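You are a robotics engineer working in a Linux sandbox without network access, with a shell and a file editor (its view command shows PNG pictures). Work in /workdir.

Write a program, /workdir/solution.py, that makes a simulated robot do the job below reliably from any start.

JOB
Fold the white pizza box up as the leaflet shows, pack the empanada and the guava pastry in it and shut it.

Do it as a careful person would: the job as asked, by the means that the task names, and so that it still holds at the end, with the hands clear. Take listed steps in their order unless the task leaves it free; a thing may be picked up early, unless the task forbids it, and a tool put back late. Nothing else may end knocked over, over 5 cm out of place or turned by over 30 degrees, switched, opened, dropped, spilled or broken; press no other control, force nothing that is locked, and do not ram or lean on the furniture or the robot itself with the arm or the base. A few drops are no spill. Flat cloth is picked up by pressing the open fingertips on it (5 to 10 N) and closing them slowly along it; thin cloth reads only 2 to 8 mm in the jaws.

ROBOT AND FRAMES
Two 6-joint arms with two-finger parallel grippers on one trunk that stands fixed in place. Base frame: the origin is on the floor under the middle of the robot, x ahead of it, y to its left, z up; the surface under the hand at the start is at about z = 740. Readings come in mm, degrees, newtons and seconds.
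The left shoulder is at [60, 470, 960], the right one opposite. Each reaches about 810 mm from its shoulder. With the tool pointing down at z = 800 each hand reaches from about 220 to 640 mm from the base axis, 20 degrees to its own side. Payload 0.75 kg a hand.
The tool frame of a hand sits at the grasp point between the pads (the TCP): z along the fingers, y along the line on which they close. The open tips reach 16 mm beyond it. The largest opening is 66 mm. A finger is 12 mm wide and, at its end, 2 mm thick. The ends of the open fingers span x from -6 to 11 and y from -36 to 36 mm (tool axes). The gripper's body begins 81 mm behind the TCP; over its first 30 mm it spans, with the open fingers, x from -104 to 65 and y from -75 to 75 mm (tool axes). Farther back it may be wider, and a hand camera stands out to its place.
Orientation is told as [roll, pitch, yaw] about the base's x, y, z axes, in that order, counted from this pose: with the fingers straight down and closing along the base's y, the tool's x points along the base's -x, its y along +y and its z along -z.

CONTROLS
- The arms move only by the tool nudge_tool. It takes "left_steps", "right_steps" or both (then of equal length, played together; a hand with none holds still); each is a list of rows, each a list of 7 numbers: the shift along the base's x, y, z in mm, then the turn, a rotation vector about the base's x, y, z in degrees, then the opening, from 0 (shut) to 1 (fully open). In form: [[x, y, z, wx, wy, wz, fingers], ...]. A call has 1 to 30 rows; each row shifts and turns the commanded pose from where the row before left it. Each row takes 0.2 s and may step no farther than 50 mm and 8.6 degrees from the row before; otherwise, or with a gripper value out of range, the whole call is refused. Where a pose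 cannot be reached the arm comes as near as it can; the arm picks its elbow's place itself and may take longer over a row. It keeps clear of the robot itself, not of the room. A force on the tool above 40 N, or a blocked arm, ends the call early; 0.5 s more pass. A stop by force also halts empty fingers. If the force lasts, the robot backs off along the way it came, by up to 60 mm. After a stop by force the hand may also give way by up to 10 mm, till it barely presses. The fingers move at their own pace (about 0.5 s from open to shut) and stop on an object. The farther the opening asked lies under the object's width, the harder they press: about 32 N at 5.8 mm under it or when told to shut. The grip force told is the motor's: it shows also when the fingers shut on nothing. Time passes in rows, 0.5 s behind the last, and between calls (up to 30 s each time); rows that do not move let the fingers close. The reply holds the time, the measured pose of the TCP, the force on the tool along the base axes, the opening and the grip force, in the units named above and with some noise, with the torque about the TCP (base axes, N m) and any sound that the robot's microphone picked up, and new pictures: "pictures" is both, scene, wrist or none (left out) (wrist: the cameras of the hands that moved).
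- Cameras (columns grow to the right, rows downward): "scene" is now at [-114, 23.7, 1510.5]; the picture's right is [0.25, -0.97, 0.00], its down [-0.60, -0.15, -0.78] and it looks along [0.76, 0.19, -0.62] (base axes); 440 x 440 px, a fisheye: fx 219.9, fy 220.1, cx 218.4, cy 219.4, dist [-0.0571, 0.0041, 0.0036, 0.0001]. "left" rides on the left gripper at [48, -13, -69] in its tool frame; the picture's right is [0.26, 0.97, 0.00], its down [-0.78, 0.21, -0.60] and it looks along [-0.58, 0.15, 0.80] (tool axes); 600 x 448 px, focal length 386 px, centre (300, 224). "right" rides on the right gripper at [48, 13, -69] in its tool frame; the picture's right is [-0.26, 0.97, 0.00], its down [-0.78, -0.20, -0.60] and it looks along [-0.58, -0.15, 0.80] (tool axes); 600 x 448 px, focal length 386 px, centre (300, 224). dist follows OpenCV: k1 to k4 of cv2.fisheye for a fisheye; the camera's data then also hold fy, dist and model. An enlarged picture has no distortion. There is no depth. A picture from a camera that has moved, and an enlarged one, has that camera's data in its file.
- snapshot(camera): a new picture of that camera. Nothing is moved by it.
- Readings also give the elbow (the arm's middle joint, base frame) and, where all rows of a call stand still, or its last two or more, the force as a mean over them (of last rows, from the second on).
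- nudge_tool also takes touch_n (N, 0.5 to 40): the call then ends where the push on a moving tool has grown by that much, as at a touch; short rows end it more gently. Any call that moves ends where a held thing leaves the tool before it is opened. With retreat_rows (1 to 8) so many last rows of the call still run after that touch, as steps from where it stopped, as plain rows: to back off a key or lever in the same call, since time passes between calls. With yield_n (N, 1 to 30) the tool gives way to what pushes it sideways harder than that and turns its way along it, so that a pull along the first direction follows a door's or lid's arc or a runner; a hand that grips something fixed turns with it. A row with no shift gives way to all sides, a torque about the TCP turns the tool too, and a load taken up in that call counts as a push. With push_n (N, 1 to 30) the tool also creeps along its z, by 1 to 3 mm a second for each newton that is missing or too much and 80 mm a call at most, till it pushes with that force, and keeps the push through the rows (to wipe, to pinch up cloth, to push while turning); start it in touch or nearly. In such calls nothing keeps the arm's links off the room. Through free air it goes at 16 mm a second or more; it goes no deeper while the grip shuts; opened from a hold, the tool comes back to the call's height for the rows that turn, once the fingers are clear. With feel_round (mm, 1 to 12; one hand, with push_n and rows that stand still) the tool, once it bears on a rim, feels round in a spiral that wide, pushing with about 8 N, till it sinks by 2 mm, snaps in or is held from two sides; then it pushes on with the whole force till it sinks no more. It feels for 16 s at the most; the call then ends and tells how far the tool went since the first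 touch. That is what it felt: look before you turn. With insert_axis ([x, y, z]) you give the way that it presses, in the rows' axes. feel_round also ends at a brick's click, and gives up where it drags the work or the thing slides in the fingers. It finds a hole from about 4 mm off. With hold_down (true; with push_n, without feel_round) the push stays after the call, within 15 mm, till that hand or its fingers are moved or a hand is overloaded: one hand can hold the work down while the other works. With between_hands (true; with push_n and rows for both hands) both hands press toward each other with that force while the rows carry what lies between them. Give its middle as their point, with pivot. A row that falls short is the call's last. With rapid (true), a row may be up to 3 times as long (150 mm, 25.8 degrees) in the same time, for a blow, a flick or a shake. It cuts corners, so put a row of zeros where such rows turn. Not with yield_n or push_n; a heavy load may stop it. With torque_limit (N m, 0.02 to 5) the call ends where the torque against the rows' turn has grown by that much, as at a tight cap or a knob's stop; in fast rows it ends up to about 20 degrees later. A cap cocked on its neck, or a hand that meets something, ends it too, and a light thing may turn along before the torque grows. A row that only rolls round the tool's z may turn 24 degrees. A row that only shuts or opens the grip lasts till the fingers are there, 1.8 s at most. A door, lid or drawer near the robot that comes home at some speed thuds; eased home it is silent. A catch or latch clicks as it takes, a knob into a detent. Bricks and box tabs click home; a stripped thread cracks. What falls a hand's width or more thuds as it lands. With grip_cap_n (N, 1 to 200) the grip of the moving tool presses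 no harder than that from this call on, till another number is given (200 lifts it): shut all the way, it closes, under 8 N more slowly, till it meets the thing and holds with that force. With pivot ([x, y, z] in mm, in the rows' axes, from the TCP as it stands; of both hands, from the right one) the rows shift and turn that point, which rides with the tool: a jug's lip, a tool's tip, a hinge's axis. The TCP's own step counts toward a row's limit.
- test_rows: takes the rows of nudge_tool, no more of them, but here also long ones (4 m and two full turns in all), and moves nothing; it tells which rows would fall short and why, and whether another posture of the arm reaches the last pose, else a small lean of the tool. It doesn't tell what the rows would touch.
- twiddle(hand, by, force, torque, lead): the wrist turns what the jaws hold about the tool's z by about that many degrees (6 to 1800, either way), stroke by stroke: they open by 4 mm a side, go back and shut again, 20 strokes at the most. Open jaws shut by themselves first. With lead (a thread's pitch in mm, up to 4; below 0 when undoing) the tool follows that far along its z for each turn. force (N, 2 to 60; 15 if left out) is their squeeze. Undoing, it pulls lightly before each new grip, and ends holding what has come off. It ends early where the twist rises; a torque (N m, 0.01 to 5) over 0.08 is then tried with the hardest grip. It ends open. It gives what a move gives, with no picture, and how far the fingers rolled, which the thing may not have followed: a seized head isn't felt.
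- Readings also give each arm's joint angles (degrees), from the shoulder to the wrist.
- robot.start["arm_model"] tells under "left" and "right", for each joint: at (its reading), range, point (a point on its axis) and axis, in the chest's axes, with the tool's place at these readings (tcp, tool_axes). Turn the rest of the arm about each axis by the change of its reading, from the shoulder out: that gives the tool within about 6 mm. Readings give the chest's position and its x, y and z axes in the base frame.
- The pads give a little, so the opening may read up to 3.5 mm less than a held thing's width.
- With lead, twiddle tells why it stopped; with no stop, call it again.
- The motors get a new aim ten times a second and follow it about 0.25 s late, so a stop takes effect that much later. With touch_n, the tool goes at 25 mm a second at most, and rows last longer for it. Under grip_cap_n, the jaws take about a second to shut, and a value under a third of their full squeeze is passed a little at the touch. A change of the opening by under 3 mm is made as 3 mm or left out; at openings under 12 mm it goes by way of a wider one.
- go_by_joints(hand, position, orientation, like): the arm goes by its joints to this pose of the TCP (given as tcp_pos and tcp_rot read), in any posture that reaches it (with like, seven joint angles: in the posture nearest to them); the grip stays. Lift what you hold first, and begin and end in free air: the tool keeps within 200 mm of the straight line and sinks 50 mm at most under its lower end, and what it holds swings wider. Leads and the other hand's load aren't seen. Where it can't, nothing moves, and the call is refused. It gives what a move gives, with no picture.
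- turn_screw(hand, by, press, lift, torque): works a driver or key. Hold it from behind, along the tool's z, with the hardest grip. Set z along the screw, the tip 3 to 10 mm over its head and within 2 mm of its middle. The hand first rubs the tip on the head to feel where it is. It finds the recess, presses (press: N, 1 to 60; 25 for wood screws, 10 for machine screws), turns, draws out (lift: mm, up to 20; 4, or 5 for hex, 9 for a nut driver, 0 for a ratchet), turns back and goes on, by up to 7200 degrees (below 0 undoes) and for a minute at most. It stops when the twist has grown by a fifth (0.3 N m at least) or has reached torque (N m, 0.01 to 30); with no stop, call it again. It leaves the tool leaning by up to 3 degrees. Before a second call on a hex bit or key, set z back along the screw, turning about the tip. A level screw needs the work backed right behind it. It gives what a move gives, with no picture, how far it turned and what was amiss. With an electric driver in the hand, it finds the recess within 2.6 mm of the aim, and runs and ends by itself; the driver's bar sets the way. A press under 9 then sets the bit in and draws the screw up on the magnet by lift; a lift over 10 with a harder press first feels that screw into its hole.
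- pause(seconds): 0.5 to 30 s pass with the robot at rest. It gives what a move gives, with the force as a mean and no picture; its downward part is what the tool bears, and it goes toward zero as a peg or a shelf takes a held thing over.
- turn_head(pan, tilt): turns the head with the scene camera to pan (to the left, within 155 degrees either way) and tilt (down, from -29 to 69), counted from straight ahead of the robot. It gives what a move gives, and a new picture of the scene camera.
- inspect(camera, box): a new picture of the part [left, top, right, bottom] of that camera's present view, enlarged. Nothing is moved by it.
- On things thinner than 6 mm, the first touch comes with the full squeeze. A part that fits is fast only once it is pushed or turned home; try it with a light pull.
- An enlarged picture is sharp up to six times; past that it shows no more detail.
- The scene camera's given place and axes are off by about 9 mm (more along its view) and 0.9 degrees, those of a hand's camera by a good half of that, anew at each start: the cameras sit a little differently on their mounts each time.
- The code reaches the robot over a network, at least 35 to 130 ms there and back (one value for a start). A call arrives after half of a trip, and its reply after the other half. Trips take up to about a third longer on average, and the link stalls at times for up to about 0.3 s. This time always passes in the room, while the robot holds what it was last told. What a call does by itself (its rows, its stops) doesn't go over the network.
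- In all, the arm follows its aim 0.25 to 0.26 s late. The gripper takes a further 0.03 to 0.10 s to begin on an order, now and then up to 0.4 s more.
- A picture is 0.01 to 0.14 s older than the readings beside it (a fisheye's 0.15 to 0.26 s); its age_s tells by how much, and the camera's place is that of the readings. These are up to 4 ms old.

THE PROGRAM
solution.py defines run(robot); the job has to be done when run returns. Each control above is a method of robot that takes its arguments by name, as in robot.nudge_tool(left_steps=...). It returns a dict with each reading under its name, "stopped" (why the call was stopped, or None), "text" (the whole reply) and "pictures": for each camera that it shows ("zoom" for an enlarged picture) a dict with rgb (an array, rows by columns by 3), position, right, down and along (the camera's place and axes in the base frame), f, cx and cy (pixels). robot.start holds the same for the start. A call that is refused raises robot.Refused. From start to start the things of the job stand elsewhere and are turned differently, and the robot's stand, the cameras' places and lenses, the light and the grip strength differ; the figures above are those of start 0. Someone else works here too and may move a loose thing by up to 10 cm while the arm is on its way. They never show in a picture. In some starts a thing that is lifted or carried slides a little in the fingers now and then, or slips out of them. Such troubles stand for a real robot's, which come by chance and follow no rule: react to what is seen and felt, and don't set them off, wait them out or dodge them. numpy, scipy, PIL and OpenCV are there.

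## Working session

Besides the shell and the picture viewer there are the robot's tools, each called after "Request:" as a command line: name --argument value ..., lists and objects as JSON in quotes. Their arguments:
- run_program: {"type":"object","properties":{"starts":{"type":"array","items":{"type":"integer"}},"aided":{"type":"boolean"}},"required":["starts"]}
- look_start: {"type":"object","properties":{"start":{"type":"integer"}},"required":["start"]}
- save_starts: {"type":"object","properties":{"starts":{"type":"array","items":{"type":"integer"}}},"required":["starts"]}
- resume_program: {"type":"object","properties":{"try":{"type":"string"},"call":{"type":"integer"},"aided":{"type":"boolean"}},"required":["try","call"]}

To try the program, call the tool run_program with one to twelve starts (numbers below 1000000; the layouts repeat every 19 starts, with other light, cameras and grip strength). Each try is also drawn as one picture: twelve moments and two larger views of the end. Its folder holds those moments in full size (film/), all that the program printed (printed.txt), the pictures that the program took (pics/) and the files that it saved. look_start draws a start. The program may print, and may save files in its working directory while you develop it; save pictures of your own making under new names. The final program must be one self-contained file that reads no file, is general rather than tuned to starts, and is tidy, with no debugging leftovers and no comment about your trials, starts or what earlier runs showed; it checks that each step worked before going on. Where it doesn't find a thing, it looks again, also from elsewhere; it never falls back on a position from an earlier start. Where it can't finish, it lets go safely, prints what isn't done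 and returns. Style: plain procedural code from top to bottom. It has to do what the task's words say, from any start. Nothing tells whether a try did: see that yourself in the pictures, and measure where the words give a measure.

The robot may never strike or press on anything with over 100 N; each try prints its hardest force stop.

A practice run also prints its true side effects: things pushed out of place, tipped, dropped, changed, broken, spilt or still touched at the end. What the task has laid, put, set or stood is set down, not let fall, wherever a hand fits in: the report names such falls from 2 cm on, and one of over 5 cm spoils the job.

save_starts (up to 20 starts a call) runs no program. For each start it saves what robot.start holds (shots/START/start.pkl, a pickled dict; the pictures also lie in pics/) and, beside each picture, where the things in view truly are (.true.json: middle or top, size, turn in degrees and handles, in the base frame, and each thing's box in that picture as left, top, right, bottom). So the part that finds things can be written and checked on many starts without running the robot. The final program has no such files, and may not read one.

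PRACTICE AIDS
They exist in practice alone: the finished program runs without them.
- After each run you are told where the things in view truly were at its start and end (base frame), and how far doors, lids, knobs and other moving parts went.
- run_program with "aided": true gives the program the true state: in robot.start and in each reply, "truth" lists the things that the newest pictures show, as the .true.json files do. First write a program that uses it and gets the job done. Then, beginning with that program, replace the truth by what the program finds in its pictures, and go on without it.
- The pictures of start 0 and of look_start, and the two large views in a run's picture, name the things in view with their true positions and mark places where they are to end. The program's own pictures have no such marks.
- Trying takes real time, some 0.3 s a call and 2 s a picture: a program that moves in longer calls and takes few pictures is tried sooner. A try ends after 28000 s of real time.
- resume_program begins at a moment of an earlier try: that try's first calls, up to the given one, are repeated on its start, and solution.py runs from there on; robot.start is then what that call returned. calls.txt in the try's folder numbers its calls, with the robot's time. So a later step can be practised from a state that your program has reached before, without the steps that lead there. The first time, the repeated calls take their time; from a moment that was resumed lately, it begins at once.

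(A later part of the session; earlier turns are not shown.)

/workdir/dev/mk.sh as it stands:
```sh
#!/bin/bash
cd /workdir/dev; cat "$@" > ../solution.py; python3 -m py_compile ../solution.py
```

```bash
cd /workdir/src; cat e_job.py
```

```text
'## Holding and sliding the box'
def press(hand,u,v,force,R,over=70):
    """The way down to pressing on the card with the shut fingertips."""
    return [raised(hand,over)]+[at((u,v,z),R) for z in(over,22,7)]+[at((u,v,CARD),R,push=(0,0,-force*f)) for f in(.4,.8,1)]
def pin(hand,u,v,force,R):
    """Holds the box down with a hand, unless it does so there already, and looks where that has left the box."""
    goal=S.arm[hand].goal
    if not goal.push.any() or np.linalg.norm(tip(hand)[:2]-[u,v])>9 or np.linalg.norm(turn_vector(R@goal.R.T))>9:
        hurry(**{hand:press(hand,u,v,force,R)}); look()
def braced(hand,force):
    """The holding hand's goal, leaning against a sideways force."""
    goal=S.arm[hand].goal; return goal._replace(push=goal.push*[0,0,1]+S.axes@force)
def step_back(*hands,height=75):
    """Takes hands up and out of the view."""
    hurry(**{hand:aside(hand,height) for hand in hands})
def foothold(hand,way,R):
    """The point of the blank by which a hand can best drag it along a way."""
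    def cost(point):
        tips=[placed(place,[*point,0]) for place in way]
        spans=np.array([reach(hand,p-16*R[:,2],R) for p in tips]); x=np.array(tips)[:,0]
        trouble=np.maximum(0,[spans-570,320-spans,275-x,x-450]).max()
        return 10*trouble+np.hypot(point[0],point[1]-(130 if hand=='left' else -130))
    return min(((u,v) for u in range(-60,61,15) for v in(range(10,260,15) if hand=='left' else(-160,-145,-130))),key=cost)
def stages(target): return np.linspace(S.box,target,2+int(abs(target[2]-S.box[2])/12))
def drag(target,*hands):
    """Hands that press on the card draw it to a place; they lean into its friction and make up for their lag."""
    way=stages(target); feet={hand:tip(hand) for hand in hands}; goals={hand:[] for hand in hands}
    for before,place in zip(way,way[1:]):
        set_box(place)
        for hand,foot in feet.items():
            goal=S.arm[hand].goal; shift=placed(place,foot)-placed(before,foot)
            push=goal.push-.45*goal.push[2]*shift/max(np.linalg.norm(shift),4)
            goals[hand]+=[goal._replace(p=placed(p,foot)-goal.R@goal.point,push=push) for p in(before,place)]
    go(step=12,**goals)
    ends={hand:way[-1] for hand,way in goals.items()}
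    leads={hand:S.axes@(feet[hand]-tip(hand))-13*end.push/end.push[2] for hand,end in ends.items()}
    go(least=2,**{hand:end._replace(p=end.p+leads[hand]*[1,1,0]) for hand,end in ends.items()})
    go(**{hand:end._replace(push=end.push*[0,0,1]) for hand,end in ends.items()})
def clear_place(x):
    """A place for the blank, this far from the robot, that is in easy reach and clear of the baking sheet."""
    food=survey_food()
    if len(food)<2: return np.array([x,175,0])
    a,b=(place[:2] for place in food.values())
    sheet=around([*(a+b)/2,bearing(*(a-b))],(-110,110),(-75,75))[[0,1,3,2],:2].astype(np.float32)
    def cost(place):
        overlap=max(cv2.pointPolygonTest(sheet,point[:2].tolist(),True) for point in placed(place,RIM[RIM[:,1]<-120]))
        return 5*max(0,overlap+10)+place[1]-2*place[2]
    return np.array(min(([x,y,yaw] for y in range(145,201,5) for yaw in(0,-5,-10)),key=cost))
def slide(x,slack=1):
    """Drags the blank under two fingertips until it lies square before the robot, this far from it."""
    target=clear_place(x); axes={'left':upright(15,90,0),'right':upright(25,90+target[2],target[2])}
    for attempt in range(5):
        miss=target-S.box
        if max(np.hypot(*miss[:2])/8,abs(miss[2])/3)<slack+attempt/6: return
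        hurry(**{hand:press(hand,*foothold(hand,stages(target),R),7,R) for hand,R in axes.items()})
        drag(target,*SIDE)
        step_back(*SIDE); look()
    raise Hitch('the blank does not slide to its place')
def get_ready():
    """Finds the blank, draws it to where both hands reach it, and calibrates on it."""
    for hand,s in SIDE.items(): jump(hand,[300,-430*s,1000],upright(0,0,30*s))
    find_blank(); S.found_x=max(S.found_x,S.box[0]); slide(333,4)
    return calibrate()
'## Side walls and ears'
def blade(heading,roll,along):
    """For the edge that faces a heading: a function that places the outer finger of the open hand, and that heading."""
    outward=rz(heading)[:,0]
    def place(r,z,out=0,up=0,lean=12,grip=1):
        R=aim(lean,heading+180,roll)
        return at(rz(heading)@[r,along,z],R,grip,np.sign(R[:,1]@S.axes@outward),outward*out+[0,0,up])
    return place,outward
def curve(place,crease):
    """A function that places the finger on an arc round a crease, pushing toward it and along the arc."""
    def arc(angle,r,inward=0,onward=0,**how):
        c,s=cos_sin(angle); return place(crease+r*c,.5+r*s,-inward*c-onward*s,onward*c,**how)
    return arc
def scoop(hand,holder,place,outward,edge,length,force,lean,top=29,kink=0):
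    """Bends a flat panel up by pushing on its cut edge, and then gets the fingertip under it."""
    force+=2*S.attempt; give=.4*force
    hurry(**{hand:[raised(hand,75),place(edge+9,75,lean=6),place(edge+9,20,lean=6)]})
    go(step=10,**{hand:[place(edge+9,4,lean=6),place(edge+9,.5,0,-3,lean=6)]})
    go(least=3,**{hand:[place(edge,.5,-5,-2,lean=6),place(edge-give,.5,-force,-2,lean=4)],holder:braced(holder,outward*give)})
    arc=curve(place,edge-give-length)
    go(step=length/19,**{hand:[arc(a,length-2*min(1,a/12)-kink*(a/top)**2,force,min(1,a/14)*170/length,lean=2) for a in np.array([.1,.28,.48,.76,1])*top]})
    go(step=10,**{hand:[place(edge+7,tip(hand)[2]*.8,lean=6),place(edge+9,7,lean=lean),place(edge+8,.5,0,-3,lean=lean)]})
    go(least=3,**{hand:place(edge-2,.5,-5,-2,lean=lean)})
    return curve(place,tip(hand)@outward-length+1)
def fold_wall(side):
    """Raises a side wall and presses it far over for a while, so that it springs back to about upright."""
    name='wall',side
    slide(333 if side==FAR else np.clip(S.found_x,405,426))
    pin('right',5,-48,20,tilted(5-5*side,42))
    place,outward=blade(90-90*side,-90,8 if side==FAR else -12)
    if S.fold[name]<20:
        arc=scoop('left','right',place,outward,129,47.5,14,20)
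        go(left=[arc(a,r,7,2,lean=20) for a,r in((10,46),(20,44.5),(32,43),(45,42))],step=4.5)
    else:
        arc=curve(place,81.5); angle=np.clip(S.fold[name]-30,2,50)
        hurry(left=[place(135,75,lean=20),arc(angle,58,lean=20),arc(angle,42,lean=20)])
    over=[arc(a,36,0,push,lean=20,grip=.5) for a,push in((100,3),(120,4),(135,6),(145,7))]
    go(left=[arc(60,38,2,lean=20),arc(80,36,lean=20)]+over,right=braced('right',NONE),step=9,rest=2)
    wait(8)
    go(left=[arc(130,36,lean=20,grip=.5),arc(100,38,lean=20,grip=.5),arc(60,42,grip=.5),place(112,70,grip=.5)])
    step_back('left','right'); look({name:84})
    return S.fold[name]>76
def ear_arc(side,end,R,grip=0):
    """A function that places the fingers beside an ear (`end`: -1 front, 1 back) that is folded in by an angle."""
    def arc(angle,z=45,r=35):
        c,s=cos_sin(angle); return at((side*(83.5-r*s),end*(83.5+r*c),z),R,grip,depth=25)
    return arc
def fold_front_ear(side):
    """The left fingers back the wall while the right ones sweep its front ear in."""
    name='front ear',side
    if side==FAR: slide(340)
    pin('left',65 if side==FAR else -68,40,12,tilted(3,-16))
    arc=ear_arc(side,-1,tilted(15 if side==FAR else 0,22))
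    hurry(right=[raised('right',70),arc(-55,95,46),arc(-55,45,46)])
    go(right=[arc(a) for a in(-25,0,20,50,75,95,112)],step=14,rest=2)
    wait(5)
    go(right=[arc(90),arc(65),arc(40),arc(40,95)])
    step_back('left','right'); look({name:78})
    return S.fold[name]>60
def fold_back_ear(side):
    """The left hand takes a back ear from above and turns it in."""
    name='back ear',side
    pin('right',0,-128,15,tilted(0,25))
    def grip(angle,opening,z=47): return ear_arc(side,1,aim(0,0,side*(angle-90)),opening)(angle,z,30)
    start=S.fold[name]
    hurry(left=[grip(start,.7,100),grip(start,.7)])
    go(left=grip(start,0),rest=2)
    go(left=[grip(a,0) for a in np.linspace(start,108,6)[1:]],swing=8,rest=4)
    go(left=[grip(85,0),grip(62,0)],swing=8)
    go(left=grip(62,.6),rest=1)
    step_back('left'); look({name:58})
    return S.fold[name]>40
'## The front wall, which rolls over the ears'
def ray(angle):
    c,s=cos_sin(angle); return np.array([-c,s])
def on_front(wall,along,out=1.5):
    """(v, z) of a point on the outside of the front wall when that is raised by an angle."""
    return [-86.3,CARD/2]+along*ray(wall)+out*ray(wall-90)
def on_inner(wall,curl,along,out=1.5):
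    """The same for the inner wall, which is curled over by a further angle."""
    return on_front(wall,48.2,0)+6.5*ray(wall+curl/2)+along*ray(wall+curl)+out*ray(wall+curl-90)
def prong(point,lean,push=(0,0),gap=66,finger=-1):
    """The right hand's goal with its outer (-1) or inner (1) fingertip at a point (v, z)."""
    return at((0,*point),aim(lean,90),gap/66,finger,(0,*push))
def raise_front():
    """Scoops the front panels up, curls the inner wall over and raises the front wall."""
    step_back('right'); pin('left',0,42,16,tilted(3,-26))
    scoop('right','left',*blade(-90,0,0),186,99.7,12,30,34,5)
    def behind(wall,curl): return prong(on_inner(wall,curl,45)-[0,14] if wall+curl<90 else on_inner(wall,curl,31),max(3,.2*curl-3),(5,-1))
    go(right=[prong((-194,3),3)]+[behind(*x) for x in((2,20),(9,32),(13,48),(14,62),(14,78))],left=braced('left',NONE),step=7)
    go(right=[behind(13,100),behind(12,122)],step=7,rest=8)
    go(right=[behind(12,90),prong((-178,36),15),prong((-160,4),45),prong((-131,2),45,(3,0))],step=15,swing=8)
    go(right=[prong(on_front(wall,43,2.5),45,-4*ray(wall-90)) for wall in(15,30,45,60,75,85)],step=10,rest=3)
    go(right=[prong(on_front(60,43),45),prong((-150,45),35),prong((-150,100),35)],step=20)
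    step_back('right'); look({'front':41,'ridge':44,'inner':5})
    return S.fold['front']>25 and S.fold['ridge']+S.fold['inner']>30
def draw_near():
    """The holding left hand draws the box toward the right arm, now that the front panels are off the table."""
    target=[333,90]
    for attempt in range(3):
        pin('left',0,42,16,tilted(3,-26))
        if np.hypot(*(S.box[:2]-target))<9: return
        drag([*target,S.box[2]],'left'); look()
    raise Hitch('the box does not slide')
def roll_front():
    """Rolls the inner wall down over the ears and clamps it to the front wall until its tabs click into the floor."""
    draw_near()
    def poke(wall,curl,force): return prong(on_inner(wall,curl,34,2),30,-force*ray(wall+curl-90),finger=1)
    def clasp(wall,curl,clear=0,push=(8,-7)):
        point=on_inner(wall,curl,34); across=point-on_front(wall,np.interp(curl,[88,135],[28,18]),1.5+clear)
        return prong(point,max(2,bearing(*across)),push,np.hypot(*across),1)
    def clamp(v,z,lean,opening): return at((0,v,z),aim(lean,90),opening)
    hurry(right=[prong((-135,130),30,finger=1),prong((-135,95),30,finger=1)])
    go(right=[prong((-135,70),30,finger=1),poke(45,60,0),poke(58,72,2),poke(68,82,3)],step=8)
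    go(right=[clasp(70+16*f,84+4*f,12*(1-f),(3*f,-3)) for f in np.linspace(.25,1,4)],least=2)
    go(right=[clasp(86+2*f,88+22*f,0,(4,-4-3*f)) for f in np.linspace(.25,1,4)])
    go(right=[clasp(88,110+25*f,0,(4,-7)) for f in np.linspace(.2,1,5)])
    go(right=[clasp(88+f,135+32*f) for f in np.linspace(.2,1,5)])
    go(right=[clamp(-80,16,0,.42),clamp(-80,12,-6,.42)],least=2,rest=2)
    go(right=clamp(-83,12,-6,0),rest=4)
    for squeeze,lean in((14,-4),(11,-4),(9,-4),(9,-1),(7,-7)):
        if 'click' in go(right=clamp(-85,12,lean,0),least=2,rest=6,grip_cap_n=squeeze)['text']: break
    go(right=clamp(-83,16,0,.5),rest=2,grip_cap_n=200)
    step_back('right'); look({'front':90,'ridge':80,'inner':100,('wall',NEAR):90,('wall',FAR):90,('front ear',NEAR):90,('front ear',FAR):90})
    return S.fold['front']>80
'## Back wall, lid, wings and flap'
def hold_floor():
    """The right hand holds the box's floor down while the left one works on the lid."""
    if S.arm['left'].goal.push.any(): step_back('left')
    pin('right',0,-14,16,aim(24,90,-90))
def crease_back_ear(side):
    """Presses a back ear well over, so that it stays square to its wall and the back wall can close on it."""
    name='back ear',side
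    hold_floor()
    arc=ear_arc(side,1,tilted(19 if side==FAR else -5,-22)); start=min(25,S.fold[name]-32)
    hurry(left=[raised('left',70),arc(start,95,42),arc(start,45,42)])
    go(left=[arc(a) for a in(50,75,95,110,122)],step=14,rest=2)
    wait(7)
    go(left=[arc(95),arc(65),arc(45),arc(45,95)])
    step_back('left'); look({name:92})
    return S.fold[name]>84
def lid_frame(wall,bend):
    """A point on the lid's crease and the lid's axes, when the back wall and the lid are folded by these angles."""
    return np.array([0,86.3,CARD/2])+rx(wall)@[0,47.7,0],rx(wall+bend)
def gripping(frame,crease,out,angle,inset,slant,opening,back,flip):
    """A grip on a panel that is folded by an angle round a crease of the lid; `out` points to its edge when flat."""
    origin,A=frame; out=np.array(out,float); line=np.cross(out,[0,0,1]); panel=A@turn(line*angle); c,s=cos_sin(slant)
    z=-(out*c+abs(line)*s); y=np.array([0,0,-flip])
    return at(origin+A@crease+panel@(out*inset-z*back),S.axes@panel@np.c_[np.cross(y,z),y,z],opening)
def flap_grip(wall,bend,angle=0,opening=0,back=0): return gripping(lid_frame(wall,bend),[0,162,0],[0,1,0],angle,14,0,opening,back,1)
def holding_card(hand): return S.reply[hand+'_grip_width']>.9
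def raise_back():
    """Loosens the lid from the table, takes it by its flap and raises the back wall with it."""
    hold_floor()
    place,outward=blade(90,0,0)
    if S.fold['back']+S.fold['lid']<8:
        hurry(left=[raised('left',70),place(343,70,lean=6),place(343,20,lean=6)])
        go(left=[place(343,4,lean=6),place(343,.5,0,-1,lean=6)],step=10)
        S.arm['left'].heading*=0
        go(left=place(332.5,tip('left')[2]+.2,-5-S.attempt,0,lean=6),least=3)
        arc=curve(place,tip('left')@outward-200.5)
        go(left=[arc(a,r,force+S.attempt,lean=lean) for a,r,force,lean in((1,200,5,6),(4,200,5,6),(10,199.5,5,8),(18,199,5,12),(27,198,4,16),(36,197,3,20),(44,197,2,26))],step=14,rest=5)
        go(left=[arc(30,200,lean=28),arc(16,204,lean=35),place(350,25,lean=45)],step=20)
        look({'lid':12})
        if S.fold['lid']<6: raise Hitch('the lid stays flat')
        go(left=[place(345,4,lean=50),place(312,4,lean=52),place(308,30,lean=56),flap_grip(4,30,0,1)],step=14,swing=8)
        wall,bend=4,34
    else:
        wall,bend=S.fold['back'],S.fold['lid']
        hurry(left=[flap_grip(wall,bend,0,1,70),flap_grip(wall,bend,0,1)])
    go(left=flap_grip(wall,bend),rest=2)
    go(left=[flap_grip(*x) for x in((10,45),(20,60),(50,48),(75,34),(90,27)) if x[0]>wall],swing=8)
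    wait(5)
    go(left=[flap_grip(72,26),flap_grip(54,25)])
    go(left=flap_grip(54,25,0,1),rest=2)
    go(left=flap_grip(54,25,0,1,60))
    step_back('left',height=290); look({'back':40,'lid':24})
    return S.fold['back']>25
def fold_wing(side):
    """Takes a wing of the lid by its end and twists it far over, so that it springs back to square."""
    name='wing',side
    hold_floor()
    frame=lid_frame(S.fold['back'],S.fold['lid']); start=S.fold[name]
    def grip(angle,opening,back=0): return gripping(frame,[77.5*side,128,0],[side,0,0],angle,24,62 if side==FAR else 64,opening,back,side)
    opening=1 if start<45 else .5
    hurry(left=[raised('left',290),grip(start,opening,90)])
    go(left=grip(start,opening))
    go(left=grip(start,0),rest=2)
    go(left=[grip(a,0) for a in np.linspace(start,160+2*S.attempt,8)[1:]],swing=8,rest=2)
    wait(7)
    go(left=[grip(a,0) for a in(138,116,94)],swing=8)
    go(left=grip(94,.25),rest=1)
    go(left=grip(94,.25,90))
    step_back('left',height=290); look({name:88})
    return S.fold[name]>83
def fold_flap():
    """Takes the flap and bends it over while the lid is laid back, which leaves the box open for packing."""
    hold_floor()
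    wall,bend,start=S.fold['back'],S.fold['lid'],S.fold['flap']
    def grip(share,angle,opening,back=0): return flap_grip(wall*share,8+(bend-8)*share,angle,opening,back)
    hurry(left=[raised('left',290),grip(1,start,1,60)])
    go(left=grip(1,start,1))
    go(left=grip(1,start,0),rest=2)
    go(left=[grip(share,max(start,125*(1-share)),0) for share in(.8,.6,.4,.2,0)],swing=8,rest=2)
    wait(5)
    wall,bend=40,24
    go(left=[grip(share,angle,0) for share,angle in((.15,100),(.3,80),(.42,72))],swing=8)
    go(left=grip(.42,72,.3),rest=1)
    go(left=grip(.42,72,.3,70))
    step_back('left',height=200); step_back('right'); look({'back':10,'lid':21,'flap':69})
    return S.fold['flap']>50
'## Packing'
def survey_food(wanted=tuple(FOOD)):
    """Looks with the head camera for the food: on the right of the table, and then all over it."""
    food={}
    for x,y in(((250,660),(-430,-20)),((220,560),(-120,300)),((200,720),(-520,520))):
        for name,(place,_) in find_food(true_camera(head_picture(around(NONE,x,y)))).items(): food.setdefault(name,place)
        if all(name in food for name in wanted): break
    return food
def in_box(name,place):
    """The points of a piece that lies at a place, on the box's axes."""
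    return (placed(place,FOOD[name])-on_box(0,0,0))@S.axes
def is_packed(name,place): return (abs(in_box(name,place)[:,:2]-[0,2])<69).all()
def food_grip(name,place):
    """The tool's axes for taking a piece across its width, and the way that its length points, to the left."""
    heading=(place[2]+30)%180-30; straight=np.sign(np.cos(np.radians(place[2]-heading)))
    usual=6*straight if name=='empanada' else 0
    def axes(cant): return rz(heading)@rx(-cant)@upright(17,0,0)
    cant=min(usual+np.array([0,4,-4,8,-8,12,-12]),key=lambda c:abs(c-usual)+max(0,reach('right',placed(place,[0,0,25]),axes(c))-585))
    return axes(cant),heading
def pack(name):
    """Takes a piece gently by its sides, carries it low to the box and sets it down on its side of the floor."""
    step_back('right'); look()
    food=survey_food((name,))
    if name not in food: raise Hitch(f'the {name} is not to be seen')
    place=food[name]
    if is_packed(name,place):
        S.packed[name]=place; return True
    for attempt in range(3):
        R,heading=food_grip(name,place)
        above=free(placed(place,[0,0,15])-R@[-25,0,125],R)
        reply=hurry(right=above,rest=1,pictures='wrist')
        seen=find_food(true_camera(hand_picture('right',reply)))
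        if name not in seen: raise Hitch(f'the {name} is not where it was')
        moved=np.linalg.norm(seen[name][0][:2]-place[:2]); place=seen[name][0]; note(name,food[name],seen[name])
        if moved<20: break
    R,heading=food_grip(name,place); low=33*abs(R[2,1])+(3.5 if name=='empanada' else 8)
    def over(place,R,z,opening): return Goal(placed(place,[0,0,z+low])-R@[3.4,0,16],R,opening,NONE,np.array([3.4,0,16]))
    go(right=over(place,R,45,1))
    go(right=over(place,R,4,1),step=10)
    go(right=over(place,R,4,0),rest=7,grip_cap_n=4)
    if not 40<S.reply['right_grip_width']<62: raise Hitch(f'the {name} is not in the jaws')
    spin=S.box[2]+90-heading; turned=rz(spin)@R
    if name=='empanada': u=33*np.sign(np.cos(np.radians(place[2]-heading)))
    else:
        other=in_box('empanada',S.packed['empanada'])[:,0]; side=-np.sign(other.mean())
        u=side*np.clip((side*other).max()+38,24,34)
    def at_box(v,z,opening=0): return over(on_box(u,v,0).tolist()[:2]+[0],turned,z,opening)
    go(right=[over(place,R,12,0),over(place,R,38,0)],step=10)
    go(right=[at_box(-170,38),at_box(-160,62),at_box(2,62)],step=20,pictures='wrist')
    go(right=[at_box(2,12),at_box(2,CARD+.5)],step=8,rest=1)
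    opening=min(1,(S.reply['right_grip_width']+9)/66)
    go(right=at_box(2,CARD+.5,opening),rest=2,grip_cap_n=200)
    go(right=at_box(2,60,opening),step=12)
    step_back('right'); look()
    seen=find_food(true_camera(head_picture(around(S.box,(-100,130),(-110,110)))),CARD); note(seen)
    S.packed[name]=seen[name][0] if name in seen else [*on_box(u,2,0)[:2],place[2]+spin]
    return True
'## Shutting'
def shut_lid():
    """The left hand pushes the back wall up and the lid down; the right one holds the box, then tucks the flap in."""
    def horn(v,z,force=0,brace=0,gap=16): return at((0,v,z),aim(42,90),gap/66,1,(0,brace,-force))
    def outside(wall,bend,along,clear=0):
        origin,A=lid_frame(wall,bend); return origin+A@[0,along,-2.5-clear],A[:,2]
    def shove(wall,bend,along,lean,gap=0,clear=0,force=0):
        point,normal=outside(wall,bend,along,clear); return at(point,aim(lean,-90),gap/66,-1,normal*force)
    def clasp(bend,force=4,behind=4,wall=90):
        low=[0,86.3,CARD/2]+rx(wall)@[0,30,-2]
        along=min(np.arange(30,70,.25),key=lambda r:abs(np.linalg.norm(outside(wall,bend,r)[0]-low)-66))
        point,normal=outside(wall,bend,along); across=point-low
        return at(point,aim(bearing(-across[1],across[2]),-90),1,-1,normal*force-[0,behind,0])
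    def tuck(bend,flap,along=20,clear=0):
        origin,A=lid_frame(90,bend); return at(origin+A@([0,162,0]+rx(flap)@[0,along,-2.5-clear]),aim(45,90))
    wall,bend=S.fold['back'],S.fold['lid']
    behind=[at((0,330,190),aim(55,-90)),shove(wall,bend,200,60,0,45),shove(wall,bend,140,60,0,35)]
    hurry(right=[raised('right',80),horn(-105,80),horn(-97,58)],left=[raised('left',190)]+behind)
    go(right=[horn(-75,58),horn(-75,46,10)],step=8,rest=2); look()
    pushes=[(wall+12,bend+3,128,60,0,1),(45,26,110,60,10,1.5),(62,30,85,62,35,2),(75,33,62,64,60,3)]
    go(left=[shove(w,max(b,bend),along,lean,gap,0,force) for w,b,along,lean,gap,force in pushes if w>wall+8],right=horn(-75,46,10,2),step=20)
    go(left=[clasp(max(34,bend),wall=82)]+[clasp(b) for b in(38,50,58) if b>bend],right=horn(-75,46,10,6),step=8)
    go(left=clasp(59,0,0),right=horn(-75,46,5),least=2)
    go(right=horn(-75,48,gap=30),least=3)
    go(right=[horn(-77,60,gap=30),horn(-110,72,gap=30),at((0,-150,90),aim(45,90))],step=14)
    look({'back':88,'lid':50})
    bend=S.fold['lid']+S.fold['back']-90; flap=S.fold['flap']
    go(right=tuck(bend,flap,clear=22),step=20)
    go(right=[tuck(bend,flap+5),tuck(bend+4,88),tuck(64,97),tuck(73,100),tuck(78,100,17),tuck(82,98,13)],left=[clasp(bend,2,1),clasp(bend+4,3,4),clasp(64,4,6),clasp(73,5,6),clasp(78,6,6),clasp(83,6,5)],step=8,rest=1)
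    look({'back':90,'lid':83,'flap':95})
    go(right=[tuck(82,98,12,15),at((0,-125,100),aim(45,90))],left=clasp(84,6,1),step=14)
    go(left=clasp(90,12,1),step=5,rest=3)
    wait(5)
    go(left=raised('left',45),step=4)
    step_back('left','right',height=130); wait(3); look({'lid':91,'flap':88})
    return S.fold['back']>80 and S.fold['lid']+S.fold['back']>172
'## The job'
STEPS=[('get the blank ready',get_ready),('fold the far side wall',fold_wall,FAR),('fold the near side wall',fold_wall,NEAR),
 ('fold the near front ear',fold_front_ear,NEAR),('fold the far front ear',fold_front_ear,FAR),('fold the near back ear',fold_back_ear,NEAR),('fold the far back ear',fold_back_ear,FAR),
 ('raise the front wall',raise_front),('roll the front wall in',roll_front),('crease the far back ear',crease_back_ear,FAR),('crease the near back ear',crease_back_ear,NEAR),
 ('raise the back wall',raise_back),('fold the far wing',fold_wing,FAR),('fold the near wing',fold_wing,NEAR),('fold the flap',fold_flap),
 ('pack the empanada',pack,'empanada'),('pack the guava pastry',pack,'pastry'),('shut the lid',shut_lid)]
def let_go():
    """Opens what grips, draws both hands back along their fingers and takes them out of the way."""
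    for hand,arm in S.arm.items():
        for attempt in range(3):
            try:
                stay(hand); opening=min(1,(S.reply[hand+'_grip_width']+12)/66)
                go(grip_cap_n=200,rest=2,**{hand:arm.goal._replace(grip=opening)})
                go(step=15,**{hand:arm.goal._replace(p=arm.goal.p-50*arm.goal.R[:,2]+[0,0,10])})
                step_back(hand,height=250 if hand=='left' else 120)
                jump(hand,*arm.goal[:2])
                break
            except Hitch as hitch: print('while letting go:',hitch)
def work(step,*arguments):
    """Tries a step until it has worked, three times at the most."""
    for S.attempt in range(3):
        try:
            if S.attempt and step is not get_ready: look()
            if step(*arguments): return True
        except Hitch as hitch:
            print('hitch:',hitch); let_go()
    return False
def run(robot):
    begin(robot)
    for done,(_,*step) in enumerate(STEPS):
        if not work(*step):
            let_go(); print('Not done:',', '.join(what for what,*_ in STEPS[done:])); return
    print('The box is folded, packed and shut.')
```

```bash
cd /workdir; cat src/b_food.py src/mk.sh dev/l.sh; ls runs | tail -20; dev/l.sh 070_start9 7 8 | cut -c1-170
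```

```text
'## Finding the food'
def food_points(name):
    """Points whose hull is the piece: x is its length, and the empanada's round side faces y."""
    if name=='pastry':
        return np.array([(i*x,j*y,z) for i in(-1,1) for j in(-1,1) for x,y in((45,23),(42,26)) for z in(1,21.5)])
    c,s=cos_sin(np.arange(0,181,10))
    return np.vstack([np.c_[r*c,y+(r if r<55 else 56)*s,0*c+z] for r,y,z in((55,-28,1),(55,-28,5),(42,-25,13),(26,-21,19.5))])
FOOD={name:food_points(name) for name in('pastry','empanada')}
AROUND=np.array(cos_sin(np.arange(0,360,7.5)))
def on_level(camera,pixel,height):
    """The point at a height over the table that a pixel shows."""
    ray=camera['along']+((pixel[0]-camera['cx'])*camera['right']+(pixel[1]-camera['cy'])*camera['down'])/camera['f']
    return camera['position']+ray*(TABLE+height-camera['position'][2])/ray[2]
def warmth(camera):
    """How much more orange than most of the picture each pixel is."""
    red,green,blue=np.log(cv2.GaussianBlur(camera['rgb'].astype(np.float32),(0,0),1)+12).transpose(2,0,1)
    warm=2*red-green-blue; lit=red>np.percentile(red,90)-.9
    return np.where(lit,warm-np.median(warm[lit]),0)
def orange_patches(camera):
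    """The pixels of each orange patch that is big enough for a piece of food."""
    warm=warmth(camera); seen=[]
    for level in(.8,.6,.45,.3):
        count,labels=cv2.connectedComponents(cv2.morphologyEx((warm>level).astype(np.uint8),cv2.MORPH_OPEN,np.ones((5,5))))
        for label in range(1,count):
            pixels=np.argwhere(labels==label)[:,::-1]; middle=on_level(camera,pixels.mean(0),15)
            area=len(pixels)*((middle-camera['position'])@camera['along']/camera['f'])**2
            if 1800<area<9000: seen.append((pixels,middle))
    return seen
def fit_food(camera,name,pixels,middle,floor):
    """The place (x, y, yaw) at which the piece's outline covers the patch best, and the mean misfit in mm."""
    extent=(cv2.convexHull(pixels.astype(np.int32))[:,0]@AROUND).max(0)+.5
    scale=(middle-camera['position'])@camera['along']/camera['f']
    def misfits(place): return ((project(camera,placed(place,FOOD[name]+[0,0,floor]))@AROUND).max(0)-extent)*scale
    first=min(([*middle[:2],yaw] for yaw in range(0,360,15)),key=lambda place:misfits(place).std())
    fit=least_squares(misfits,first,loss='soft_l1',max_nfev=20)
    return fit.x,abs(fit.fun).mean()
def find_food(camera,floor=4):
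    """The pieces that a picture shows, each with its place."""
    best={}
    for pixels,middle in orange_patches(camera):
        if not(190<middle[0]<720 and abs(middle[1])<480): continue
        fits={name:fit_food(camera,name,pixels,middle,floor) for name in FOOD}
        name=min(fits,key=lambda k:fits[k][1])
        if fits[name][1]<best.get(name,(0,3.))[1]: best[name]=fits[name]
    return best
#!/bin/bash
# usage: mk.sh 'python lines for run()' [truth]
cd /workdir/src; (cat a_base.py b_model.py c_cam.py b_food.py; [ -f d_track.py ] && cat d_track.py; cat e_job.py z_dev.py; echo "USE_TRUTH=${2:-True}"; echo "def run(robot): $1") > ../solution.py; python3 -m py_compile ../solution.py
#!/bin/bash
# l.sh run [first stage] [last stage]
r=$(ls -d /workdir/runs/${1}* | tail -1); echo $r; a=${2:-0}; b=$((${3:-98}+1))
awk -v a=$a -v b=$b '/^== [0-9]/{on=($2>=a&&$2<b)} /^== END/{on=1} on' $r/log.txt | sed -z 's/\n     >/ >/g' | sed 's/ cpu .*[0-9]:[0-9][0-9]//; s/(the readings are from.*//; s/,741,/,/; s/,742,/,/; s/,0)/)/g' | awk '!(/let_go:/ && !/>/)' | cut -c1-${W:-170}; tail -5 $r/printed.txt
064_start9
065_start9
066_start9
067_start14
067_start4
067_start7
067_start9
068_start14
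068_start4
068_start7
068_start9
069_start11
069_start14
069_start4
069_start7
069_start9
070_start14
070_start4
070_start7
070_start9
/workdir/runs/070_start9
== 7 raise the front wall call 114 t 244.20
115 raise_front:2 r -21,-517,156 e -0,1,2 F 7,3,-2 w0/26 > box=(347,142,0)
116 pin:4 l -1,43,2 e -1,1,-1 F -4,2,23 w0/26
118 scoop:3 r -1,-196,19 e -1,-1,-1 F 1,2,4 w66/0
119 scoop:4 r -1,-197,-2 e -1,-2,-2 F -1,-1,10 w66/0
120 scoop:5 l -0,47,2 e -1,0,-1 F -5,10,26 w0/25
120 scoop:5 r -4,-185,-2 e -4,-4,-2 F -12,-29,6 w66/0
121 scoop:7 r -3,-153,57 e -3,6,5 F -7,-19,2 w66/0 > FW=14 WT=28 IW=29
122 scoop:8 r 1,-192,-1 e 1,2,-2 F -0,1,2 w66/0 > FW=0 WT=9 IW=11
123 scoop:9 r -4,-181,-1 e -4,3,-1 F -6,-8,4 w66/0
124 raise_front:5 l 0,47,2 e -1,0,-1 F -4,3,24 w0/25
124 raise_front:5 r -3,-135,51 e -3,2,2 F -1,-5,-4 w66/0 > FW=17 WT=43 IW=30 box=(348,140,1)
125 raise_front:6 r -4,-112,42 e -4,3,0 F 8,10,-4 w66/0 > FW=12 WT=89 IW=27
126 raise_front:7 r -1,-133,1 e -1,-2,-1 F -7,-11,5 w66/0 > FW=4 WT=46 IW=14
127 raise_front:8 r -0,-90,47 e -0,2,3 F -6,-11,4 w66/0 > LS=78 RS=78 LFE=89 RFE=90 FW=84 WT=44
128 raise_front:9 r 0,-150,101 e 0,0,1 F -1,0,-6 w66/0 > LFE=74 RFE=77 FW=40
129 raise_front:10 r -19,-544,155 e 1,2,1 F 8,3,-2 w66/0
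== 8 roll the front wall in call 130 t 282.80
   text: stopped in row 5 (left hand): the force on the tool passed its limit at 40 N 
131 drag:9 l 9,74,4 e 0,0,0 F 3,-2,1 w0/0 > FW=38 box=(346,117,0)
HITCH roll the front wall in drag:9 stopped in row 5 (left hand): the force on the tool passed its limit at 40 N 
132 let_go:6 l 9,74,5 e 0,-0,1 F -4,0,7 w11/0 > box=(346,120,0)
133 let_go:7 l 4,101,55 e -2,5,-4 F 6,-6,-6 w12/0 > box=(345,122,0)
RETRY roll the front wall in
141 pin:4 l -1,44,2 e -1,2,-1 F -3,4,24 w0/26
143 drag:9 l -0,45,2 e 1,0,0 F -4,15,22 w0/26 > box=(339,89,0)
144 drag:12 l -2,39,2 e 2,1,0 F -3,13,21 w0/25 > box=(338,83,0)
145 drag:13 l -3,42,2 e -2,-2,1 F 6,-9,4 w0/25 > box=(337,86,0)
147 roll_front:8 r -1,-135,96 e -1,-0,1 F 2,1,3 w66/0
148 roll_front:9 r -1,-74,67 e -1,-0,-4 F -7,-8,3 w66/0 > LS=76 LFE=81 RFE=81 FW=62 WT=66 IW=17 box=(336,88,0)
149 roll_front:10 r -2,-51,58 e -2,1,-2 F -6,-9,5 w49/0 > LS=79 LFE=107 RFE=108 FW=80 WT=68 IW=20
150 roll_front:11 r -2,-45,46 e -2,5,1 F -5,-6,8 w44/2 > LS=90 RS=90 LFE=116 RFE=120 FW=91 WT=74 IW=22
151 roll_front:12 r -1,-49,43 e -1,7,12 F -8,-14,18 w39/16 > RS=92 LFE=91 RFE=116 IW=27
152 roll_front:13 r -0,-58,41 e -0,13,24 F 1,-1,19 w30/33 > LS=88 LFE=102 RFE=112 WT=51 IW=62
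153 roll_front:14 r 0,-67,42 e 0,13,30 F -11,-15,23 w30/7
154 roll_front:15 r 1,-71,40 e 1,12,28 F -2,3,29 w23/32 > LFE=97 RFE=102 WT=24 IW=105
155 roll_front:17 r 0,-71,39 e 0,14,27 F 4,12,10 w23/14 > LFE=93 WT=31 IW=99
156 roll_front:17 r 1,-71,38 e 1,14,26 F -4,-1,17 w22/13 > RFE=100 WT=34
157 roll_front:17 r 0,-72,37 e 0,13,25 F -5,-4,16 w22/9 > WT=39 IW=97
158 roll_front:17 r 1,-77,31 e 1,8,19 F 3,9,6 w13/4 > RS=88 LFE=90 RFE=90 FW=89 WT=67 IW=102
159 roll_front:17 r 1,-78,24 e 1,7,12 F -5,-8,11 w12/7 > WT=70 IW=104
160 roll_front:18 r -2,-82,14 e -2,1,-2 F 9,17,-5 w34/1 > WT=68 IW=98
161 roll_front:19 r -6,-457,154 e 0,1,0 F 7,3,-3 w33/0 > LS=85 RS=82 LFE=83 RFE=81 FW=52 WT=47 IW=59
FAILED roll the front wall in
```

```bash
cd /workdir; for s in 9 7 14 4; do echo "start $s"; W=400 dev/l.sh 070_start$s 1 7 | grep -E '^==|LS=|RS=' | sed -E 's/^([0-9]+) ([a-z_]+:[0-9]+) .*>/\1 \2/; s/ box=.*//; s/ (emp|pas)=.*//; s/^== ([0-9]+).*/[\1]/; s/fold_//; s/front_e/fe/; s/back_ea/be/' | tr '\n' ';' | cut -c1-1300; echo; done
```

```text
start 9
[1];34 scoop:7 RS=31;35 scoop:8 RS=10;37 wall:8 RS=48;38 wall:13 RBE=-7 RFE=-7;40 wall:15 RS=82 RBE=-1 RFE=-1;[2];61 scoop:7 LS=27;62 scoop:8 LS=8;64 wall:8 LS=45;65 wall:13 LS=144 LBE=-22 LFE=-22;67 wall:15 LS=85 LBE=-8 LFE=-8;[3];70 pin:4 LS=81;75 fe:9 LS=79 LFE=74;[4];91 pin:4 RS=79;94 fe:7 RS=77 RFE=132;[5];102 be:7 LS=89;105 be:10 LS=85 LBE=55;[6];109 be:7 RS=88 RBE=-2;110 be:8 RS=90 RBE=108;112 be:10 RS=82 RBE=56;[7];127 raise_front:8 LS=78 RS=78 LFE=89 RFE=90 FW=84 WT=44;

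start 7
[1];28 scoop:7 RS=8;31 wall:8 RS=52;32 wall:13 RBE=-11 RFE=-11;34 wall:15 RS=83 RBE=-0 RFE=-0;[2];71 scoop:7 LS=27;72 scoop:8 LS=8;74 wall:8 LS=48;75 wall:13 LS=146 LBE=-26 LFE=-27;77 wall:15 LS=86 LBE=-11 LFE=-11;[3];80 pin:4 LS=80;83 fe:7 LS=76 LFE=128;[4];101 pin:4 RS=80;104 fe:7 RS=78 RFE=137;[5];112 be:7 LS=89 WT=2;113 be:8 LS=91 LBE=108;115 be:10 LS=86 LBE=56;[6];119 be:7 RS=89;122 be:10 RS=83 RBE=56;[7];137 raise_front:8 LS=79 RS=80 LFE=88 RFE=88 FW=82;

start 14
[1];49 scoop:7 RS=32;50 scoop:8 RS=10;52 wall:8 RS=53;53 wall:13 RS=137 RBE=-5 RFE=-5;55 wall:15 RS=81 RBE=-1 RFE=-1;[2];70 scoop:7 LS=30;71 scoop:8 LS=9;73 wall:8 LS=50;74 wall:13 LS=145 LBE=-23 LFE=-23;76 wall:15 LS=85 LBE=-9 LFE=-9;[3];79 pin:4 LS=79;[4];97 fe:7 RS=78 RFE=134;99 fe:9 RS=76 RFE=78;[5];105 be:7 LS=87;106 be:8 LS=89 LBE=108;108 be:10 LS=86 LBE=55;[6];112 be:7 RS=90;115 be:10 RS=81 RBE=55;[7];

start 4
[1];36 scoop:7 RS=34;37 scoop:8 RS=12;39 wall:8 RS=51;40 wall:13 RBE=-11 RFE=-11;42 wall:15 RS=83 RBE=-0 RFE=-0;[2];63 scoop:7 LS=32;64 scoop:8 LS=10;66 wall:8 LS=52;67 wall:13 LS=147 LBE=-30 LFE=-30;69 wall:15 LS=87 LBE=-13 LFE=-13;[3];72 pin:4 LS=78;[4];90 fe:7 RS=78 RFE=134;92 fe:9 RS=77 RFE=78;[5];98 be:7 LS=87;99 be:8 LS=89 LBE=108;101 be:10 LS=87 LBE=56;[6];105 be:7 RS=88;108 be:10 RS=83 RBE=56;[7];120 raise_front:5 LS=85 FW=26 WT=33 IW=22;121 raise_front:6 LS=79 RS=80 LFE=81 RFE=81 FW=58 WT=18 IW=10;123 raise_front:8 LS=77 RS=78 LFE=88 RFE=88 FW=84;
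```

```bash
cd /workdir; grep -il click runs/*/log.txt runs/*/printed.txt 2>/dev/null | tr '\n' ' '; echo; f=$(grep -il click runs/*/log.txt runs/*/printed.txt | tail -1); echo $f; grep -B34 -A6 -i click $f | cut -c1-200 | head -70
```

```text
runs/051_start9/log.txt 
runs/051_start9/log.txt
86 cap20 r at 0.7,-87.0,13.8 err 0.7,-2.0,1.8 F 7,11,0 w9 r586 
20.4
87 cap14 r at 0.8,-87.1,13.8 err 0.8,-2.1,1.8 F 3,3,7 w9 r586 
     > box=(337,110,741,1,0)
13.8
88 cap11 r at 0.9,-87.1,12.8 err 0.9,-2.1,0.8 F 6,10,8 w9 r586 
     > WT=79 IW=101
10.0
   text: ['heard: click, click']
89 cap9 r at 0.9,-87.1,12.7 err 0.9,-2.1,0.7 F 6,9,8 w9 r586 
10.5
90 cap7 r at 0.9,-87.0,12.6 err 0.9,-2.0,0.6 F 4,6,8 w9 r587 
6.8
91 cap5 r at 0.9,-87.1,12.6 err 0.9,-2.1,0.6 F 2,2,4 w9 r587 
6.9
```

```bash
cd /workdir; dev/l.sh 070_start7 7 8 | cut -c1-150 | grep -v 'raise_front:[2-4]' | head -42
```

```text
/workdir/runs/070_start7
== 7 raise the front wall call 124 t 276.50
126 pin:4 l -3,41,2 e -3,-1,-1 F -2,2,22 w0/21
128 scoop:3 r -2,-198,16 e -2,-3,-4 F -4,-7,3 w66/0
129 scoop:4 r -1,-196,-2 e -1,-1,-2 F -10,-19,11 w66/0 > box=(347,157,-6)
130 scoop:5 l -2,43,2 e -3,-1,-1 F -3,8,24 w0/21
130 scoop:5 r -3,-186,-2 e -3,-4,-3 F -11,-36,8 w66/0
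131 scoop:7 r -1,-153,57 e -1,6,4 F -6,-23,1 w66/1 > FW=14 WT=17 IW=40
132 scoop:8 r 1,-190,-1 e 1,4,-1 F 0,2,5 w66/0 > FW=0 WT=3 IW=16
133 scoop:9 r -3,-182,-0 e -3,2,-1 F -6,-11,3 w66/0
134 raise_front:5 l -2,43,2 e -3,-1,-1 F -6,2,22 w0/21
134 raise_front:5 r -4,-136,48 e -4,1,-2 F 2,-0,-4 w66/0 > FW=17 WT=20 IW=57
135 raise_front:6 r -3,-112,39 e -3,3,-2 F 8,16,-3 w66/0 > FW=12 IW=106
136 raise_front:7 r -1,-132,-0 e -1,-1,-2 F -5,-13,5 w66/0 > FW=8 WT=6 IW=55
137 raise_front:8 r -2,-92,43 e -2,0,-2 F -7,-14,3 w66/1 > LS=79 RS=80 LFE=88 RFE=88 FW=82
138 raise_front:9 r -1,-150,98 e -1,0,-2 F -1,-2,-6 w66/0 > LFE=74 RFE=80 FW=39
139 raise_front:10 r 41,-563,155 e 2,2,1 F 9,4,-2 w66/0
== 8 roll the front wall in call 140 t 315.90
141 drag:9 l -1,41,2 e 1,-2,0 F -7,12,22 w0/21 > FW=36 box=(339,85,-6)
142 drag:12 l -2,39,2 e 3,-1,0 F -3,12,19 w0/21 > box=(339,82,-6)
143 drag:13 l -2,39,2 e 1,-4,1 F 8,-9,7 w0/21
145 roll_front:8 r 0,-132,94 e 0,3,-1 F 0,-1,4 w66/0
146 roll_front:9 r -1,-75,66 e -1,-1,-5 F -5,-10,3 w66/0 > LS=77 LFE=82 RFE=83 FW=64 WT=10 IW=80 box=(338,84,-6)
147 roll_front:10 r -2,-52,57 e -2,0,-3 F -6,-11,6 w49/2 > RS=78 LFE=99 RFE=93 FW=79 IW=86
   text: stopped in row 4 (right hand): the held thing left the tool; the commanded pose is now the measured one
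148 roll_front:11 r -2,-45,47 e 0,0,0 F -2,-5,5 w42/22 > LS=85 RS=84 LFE=115 RFE=108 FW=92 WT=8 IW=94
HITCH roll the front wall in roll_front:11 stopped in row 4 (right hand): the held thing left the tool; the commanded pose is now the measured one
149 let_go:6 l -3,41,6 e 1,-2,3 F 1,-3,1 w12/0 > LFE=90 RFE=90 FW=90 WT=11 IW=90 box=(339,87,-6)
153 let_go:6 r -1,-45,49 e 0,0,0 F -4,-9,3 w56/0 > FW=88 IW=86 box=(339,90,-6)
154 let_go:7 r -2,-68,99 e -1,0,-4 F 6,11,-5 w56/0 > LFE=84 RFE=81 FW=50 WT=7 IW=56 box=(339,95,-6)
RETRY roll the front wall in
158 pin:4 l 0,43,2 e 0,1,-1 F 4,-1,20 w0/21
160 drag:9 l 2,43,2 e 2,-0,0 F -6,12,20 w0/21 > FW=48 box=(340,85,-6)
161 drag:12 l 1,38,2 e 3,0,1 F -3,13,20 w0/21 > box=(339,80,-6)
162 drag:13 l -1,42,3 e -1,-2,1 F 6,-7,4 w0/21 > box=(337,83,-6)
164 roll_front:8 r 1,-138,95 e 1,-3,0 F 2,0,4 w66/0
165 roll_front:9 r -0,-76,68 e -0,-2,-3 F -4,-10,3 w66/0 > RS=80 LFE=86 RFE=84 FW=67 WT=9 IW=74 box=(337,85,-6)
166 roll_front:10 r -2,-52,56 e -2,-1,-3 F -5,-9,6 w48/0 > LS=84 LFE=88 RFE=88 FW=82 WT=11 IW=84
167 roll_front:11 r -1,-50,40 e -1,-0,-5 F -4,-10,6 w43/1 > RS=83 FW=88 WT=14 IW=103
168 roll_front:12 r -1,-53,31 e -1,3,1 F -5,-10,8 w35/1 > RFE=90 FW=90 WT=17 IW=114
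169 roll_front:13 r -2,-63,24 e -2,8,6 F 6,10,8 w24/23 > LS=85 RS=85 WT=30 IW=117
170 roll_front:14 r -2,-74,19 e -2,6,7 F -8,-14,6 w28/1 > WT=31 IW=121
```

```bash
cd /workdir; grep -B3 -n -i 'click' runs/051_start9/log.txt >/dev/null; sed -z 's/\n     >/ >/g' runs/051_start9/log.txt | grep -v '^[0-9.]*$' | cut -c1-150 | head -30; ls runs/051_start9 | head -20; dev/l.sh 070_start7 8 8 | cut -c1-150 | tail -14; for r in 050 049 048; do echo $r; sed -z 's/\n     >/ >/g' runs/${r}_start9/log.txt | cut -c1-150 | tail -16; done 2>/dev/null | head -40
```

```text
86 cap20 r at 0.7,-87.0,13.8 err 0.7,-2.0,1.8 F 7,11,0 w9 r586 
87 cap14 r at 0.8,-87.1,13.8 err 0.8,-2.1,1.8 F 3,3,7 w9 r586  > box=(337,110,741,1,0)
88 cap11 r at 0.9,-87.1,12.8 err 0.9,-2.1,0.8 F 6,10,8 w9 r586  > WT=79 IW=101
   text: ['heard: click, click']
89 cap9 r at 0.9,-87.1,12.7 err 0.9,-2.1,0.7 F 6,9,8 w9 r586 
90 cap7 r at 0.9,-87.0,12.6 err 0.9,-2.0,0.6 F 4,6,8 w9 r587 
91 cap5 r at 0.9,-87.1,12.6 err 0.9,-2.1,0.6 F 2,2,4 w9 r587 
92 cap3 r at 1.2,-87.0,11.3 err 1.2,-2.0,-0.7 F -3,-8,5 w10 r586 
93 open r at -1.3,-86.1,5.8 err -1.3,-3.1,-6.2 F -3,-3,-4 w33 r574  > FW=90 IW=100
94 open r at 0.1,-84.1,73.4 err 0.1,-1.1,-1.6 F 1,0,-6 w33 r579 
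TRUE [331.8 113.4   1.4] 5
calls.txt
film
film.png
log.txt
pics
printed.txt
solution.py
st_86.pkl
st_87.pkl
st_88.pkl
st_89.pkl
st_90.pkl
st_91.pkl
st_92.pkl
st_93.pkl
st_94.pkl
st_95.pkl
st_96.pkl
166 roll_front:10 r -2,-52,56 e -2,-1,-3 F -5,-9,6 w48/0 > LS=84 LFE=88 RFE=88 FW=82 WT=11 IW=84
167 roll_front:11 r -1,-50,40 e -1,-0,-5 F -4,-10,6 w43/1 > RS=83 FW=88 WT=14 IW=103
168 roll_front:12 r -1,-53,31 e -1,3,1 F -5,-10,8 w35/1 > RFE=90 FW=90 WT=17 IW=114
169 roll_front:13 r -2,-63,24 e -2,8,6 F 6,10,8 w24/23 > LS=85 RS=85 WT=30 IW=117
170 roll_front:14 r -2,-74,19 e -2,6,7 F -8,-14,6 w28/1 > WT=31 IW=121
171 roll_front:15 r -2,-80,18 e -2,3,6 F 4,12,1 w10/27 > LS=87 RS=87 LFE=90 WT=52 IW=124
172 roll_front:17 r -1,-80,18 e -1,5,6 F 5,17,-0 w9/13 > WT=59 IW=120
173 roll_front:17 r -1,-80,18 e -1,5,6 F -1,2,7 w9/10
174 roll_front:17 r -1,-80,17 e -1,5,5 F -3,-3,6 w9/11
175 roll_front:17 r -1,-80,17 e -1,5,5 F 7,19,-1 w9/10
176 roll_front:17 r -2,-81,17 e -2,4,5 F -8,-16,6 w9/9
177 roll_front:18 r -2,-81,15 e -2,2,-1 F 9,21,-5 w34/1 > WT=50 IW=110
178 roll_front:19 r 40,-456,156 e 1,1,2 F 9,5,-2 w33/0 > RS=83 LFE=84 RFE=82 FW=51 WT=34 IW=71
FAILED roll the front wall in
050
83 pre r at -2.8,-80.6,12.9 err -2.8,-0.6,0.9 F -12,-20,6 w28 r597  > RFE=90 FW=89 IW=57
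84 shut r at 0.3,-87.7,13.8 err 0.3,-4.7,1.8 F 0,0,-2 w9 r593  > RS=89 FW=90 WT=70 IW=110 box=(336,110,741,1,0)
85 twist-4 r at 0.6,-87.3,13.8 err 0.6,-4.3,1.8 F 8,12,1 w9 r587 
86 down r at 0.7,-87.2,13.8 err 0.7,-4.2,1.8 F 8,12,0 w8 r584 
87 open r at -0.1,-83.6,9.4 err -0.1,-0.6,-2.6 F 1,3,-3 w34 r575  > FW=88 WT=72 IW=87
88 open r at 0.0,-83.3,73.5 err 0.0,-0.3,-1.5 F -0,-0,-5 w34 r580  > LS=85 RS=85 LFE=83 RFE=83 FW=50 WT=54 IW=60
TRUE [331.6 113.4   1.4] 5
049
84 twist8 r at 1.2,-85.1,18.5 err 1.2,-2.1,1.5 F 8,8,-1 w14 r550  > RS=89 RFE=90 WT=77 IW=93
85 twist14 r at 1.1,-85.3,18.7 err 1.1,-2.3,1.7 F 7,7,0 w13 r530  > FW=90 WT=69 IW=105
86 twist20 r at 0.9,-83.9,19.1 err 0.9,-0.9,2.1 F 7,9,-1 w16 r513  > WT=66 IW=104
87 twist26 r at 0.8,-83.0,20.1 err 0.8,0.0,3.1 F 6,8,-2 w19 r495  > WT=59
88 twist14 r at 1.2,-85.0,19.2 err 1.2,-2.0,2.2 F -9,-18,7 w14 r530  > WT=73 IW=99
89 twist6 r at 1.3,-85.9,18.0 err 1.3,-2.9,1.0 F -11,-21,7 w13 r556 
90 twist0 r at 1.4,-85.6,17.7 err 1.4,-2.6,0.7 F -9,-21,4 w12 r575  > FW=90 WT=70 IW=102
91 open r at -1.0,-82.0,18.9 err -1.0,1.0,2.9 F -4,-5,1 w33 r575  > FW=87 WT=69 IW=81
92 open r at 0.2,-84.4,73.7 err 0.2,-1.4,-1.3 F -0,1,-5 w32 r579  > LS=85 RS=84 LFE=83 RFE=82 FW=49 WT=55 IW=58
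TRUE [330.  112.4   0.6] 5 > LS=84
048
71 push r at -3.9,-186.2,0.7 err -3.9,2.2,0.2 F -6,-7,3 w66 r424 
72 curl l at -1.0,43.3,3.0 err -1.0,1.3,0.1 F -3,3,25 w0 r348 
72 curl r at -0.9,-138.7,48.4 err -0.9,-1.3,-1.0 F -7,-16,2 w66 r548  > FW=13 WT=65 IW=17
73 curl r at -1.3,-115.3,40.2 err -1.3,-0.4,-0.8 F -8,-18,4 w66 r567  > LS=80 RS=78 LFE=72 WT=105 IW=14
74 let r at 0.6,-134.9,-0.1 err 0.6,-3.9,-2.1 F -6,-11,3 w66 r431  > LS=81 RS=79 LFE=57 FW=4.9 WT=57 IW=5.5 box=(335,109,741,0,0)
75 up r at 0.1,-92.7,43.4 err 0.1,-0.2,-0.7 F -7,-12,3 w66 r459  > LS=69 RS=68 LFE=100 FW=88 WT=43 IW=4.6
77 round r at 0.5,-135.7,69.7 err 0.5,-0.7,-0.3 F 1,2,4 w66 r422  > LFE=65 FW=41 WT=44
78 roll r at -0.5,-77.1,67.5 err -0.5,0.1,0.6 F -5,-8,6 w66 r465  > LS=73 RS=72 LFE=86 FW=63 WT=76 IW=8.6
79 roll r at -0.4,-67.2,50.6 err -0.4,1.1,-1.7 F -6,-5,7 w66 r474  > LS=90 RS=89 LFE=88 FW=66 WT=95 IW=13
80 roll r at 0.4,-66.7,44.2 err 0.4,-4.2,2.8 F -11,-21,21 w41 r469  > LS=91 RS=91 LFE=95 FW=70 WT=74 IW=42
81 roll r at 1.2,-64.8,25.3 err 1.2,-1.6,-1.5 F -4,-15,7 w28 r528  > LS=90 RS=90 LFE=90 FW=90 WT=94 IW=47
82 roll r at 1.1,-72.8,17.7 err 1.1,-1.8,-0.2 F -6,-20,6 w21 r570  > WT=97 IW=60
83 shut r at 1.2,-82.3,17.2 err 1.2,0.7,1.2 F 9,10,1 w19 r568  > FW=89 WT=96 IW=64
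84 open r at 0.3,-82.2,18.0 err 0.3,0.8,2.0 F -4,-5,-1 w33 r568  > IW=54
85 open r at 0.0,-84.0,73.3 err 0.0,-1.0,-1.7 F 1,-0,-5 w32 r573  > LS=84 RS=81 LFE=82 FW=48 WT=57 IW=33
TRUE [329.8 112.2   0.6] 5
```

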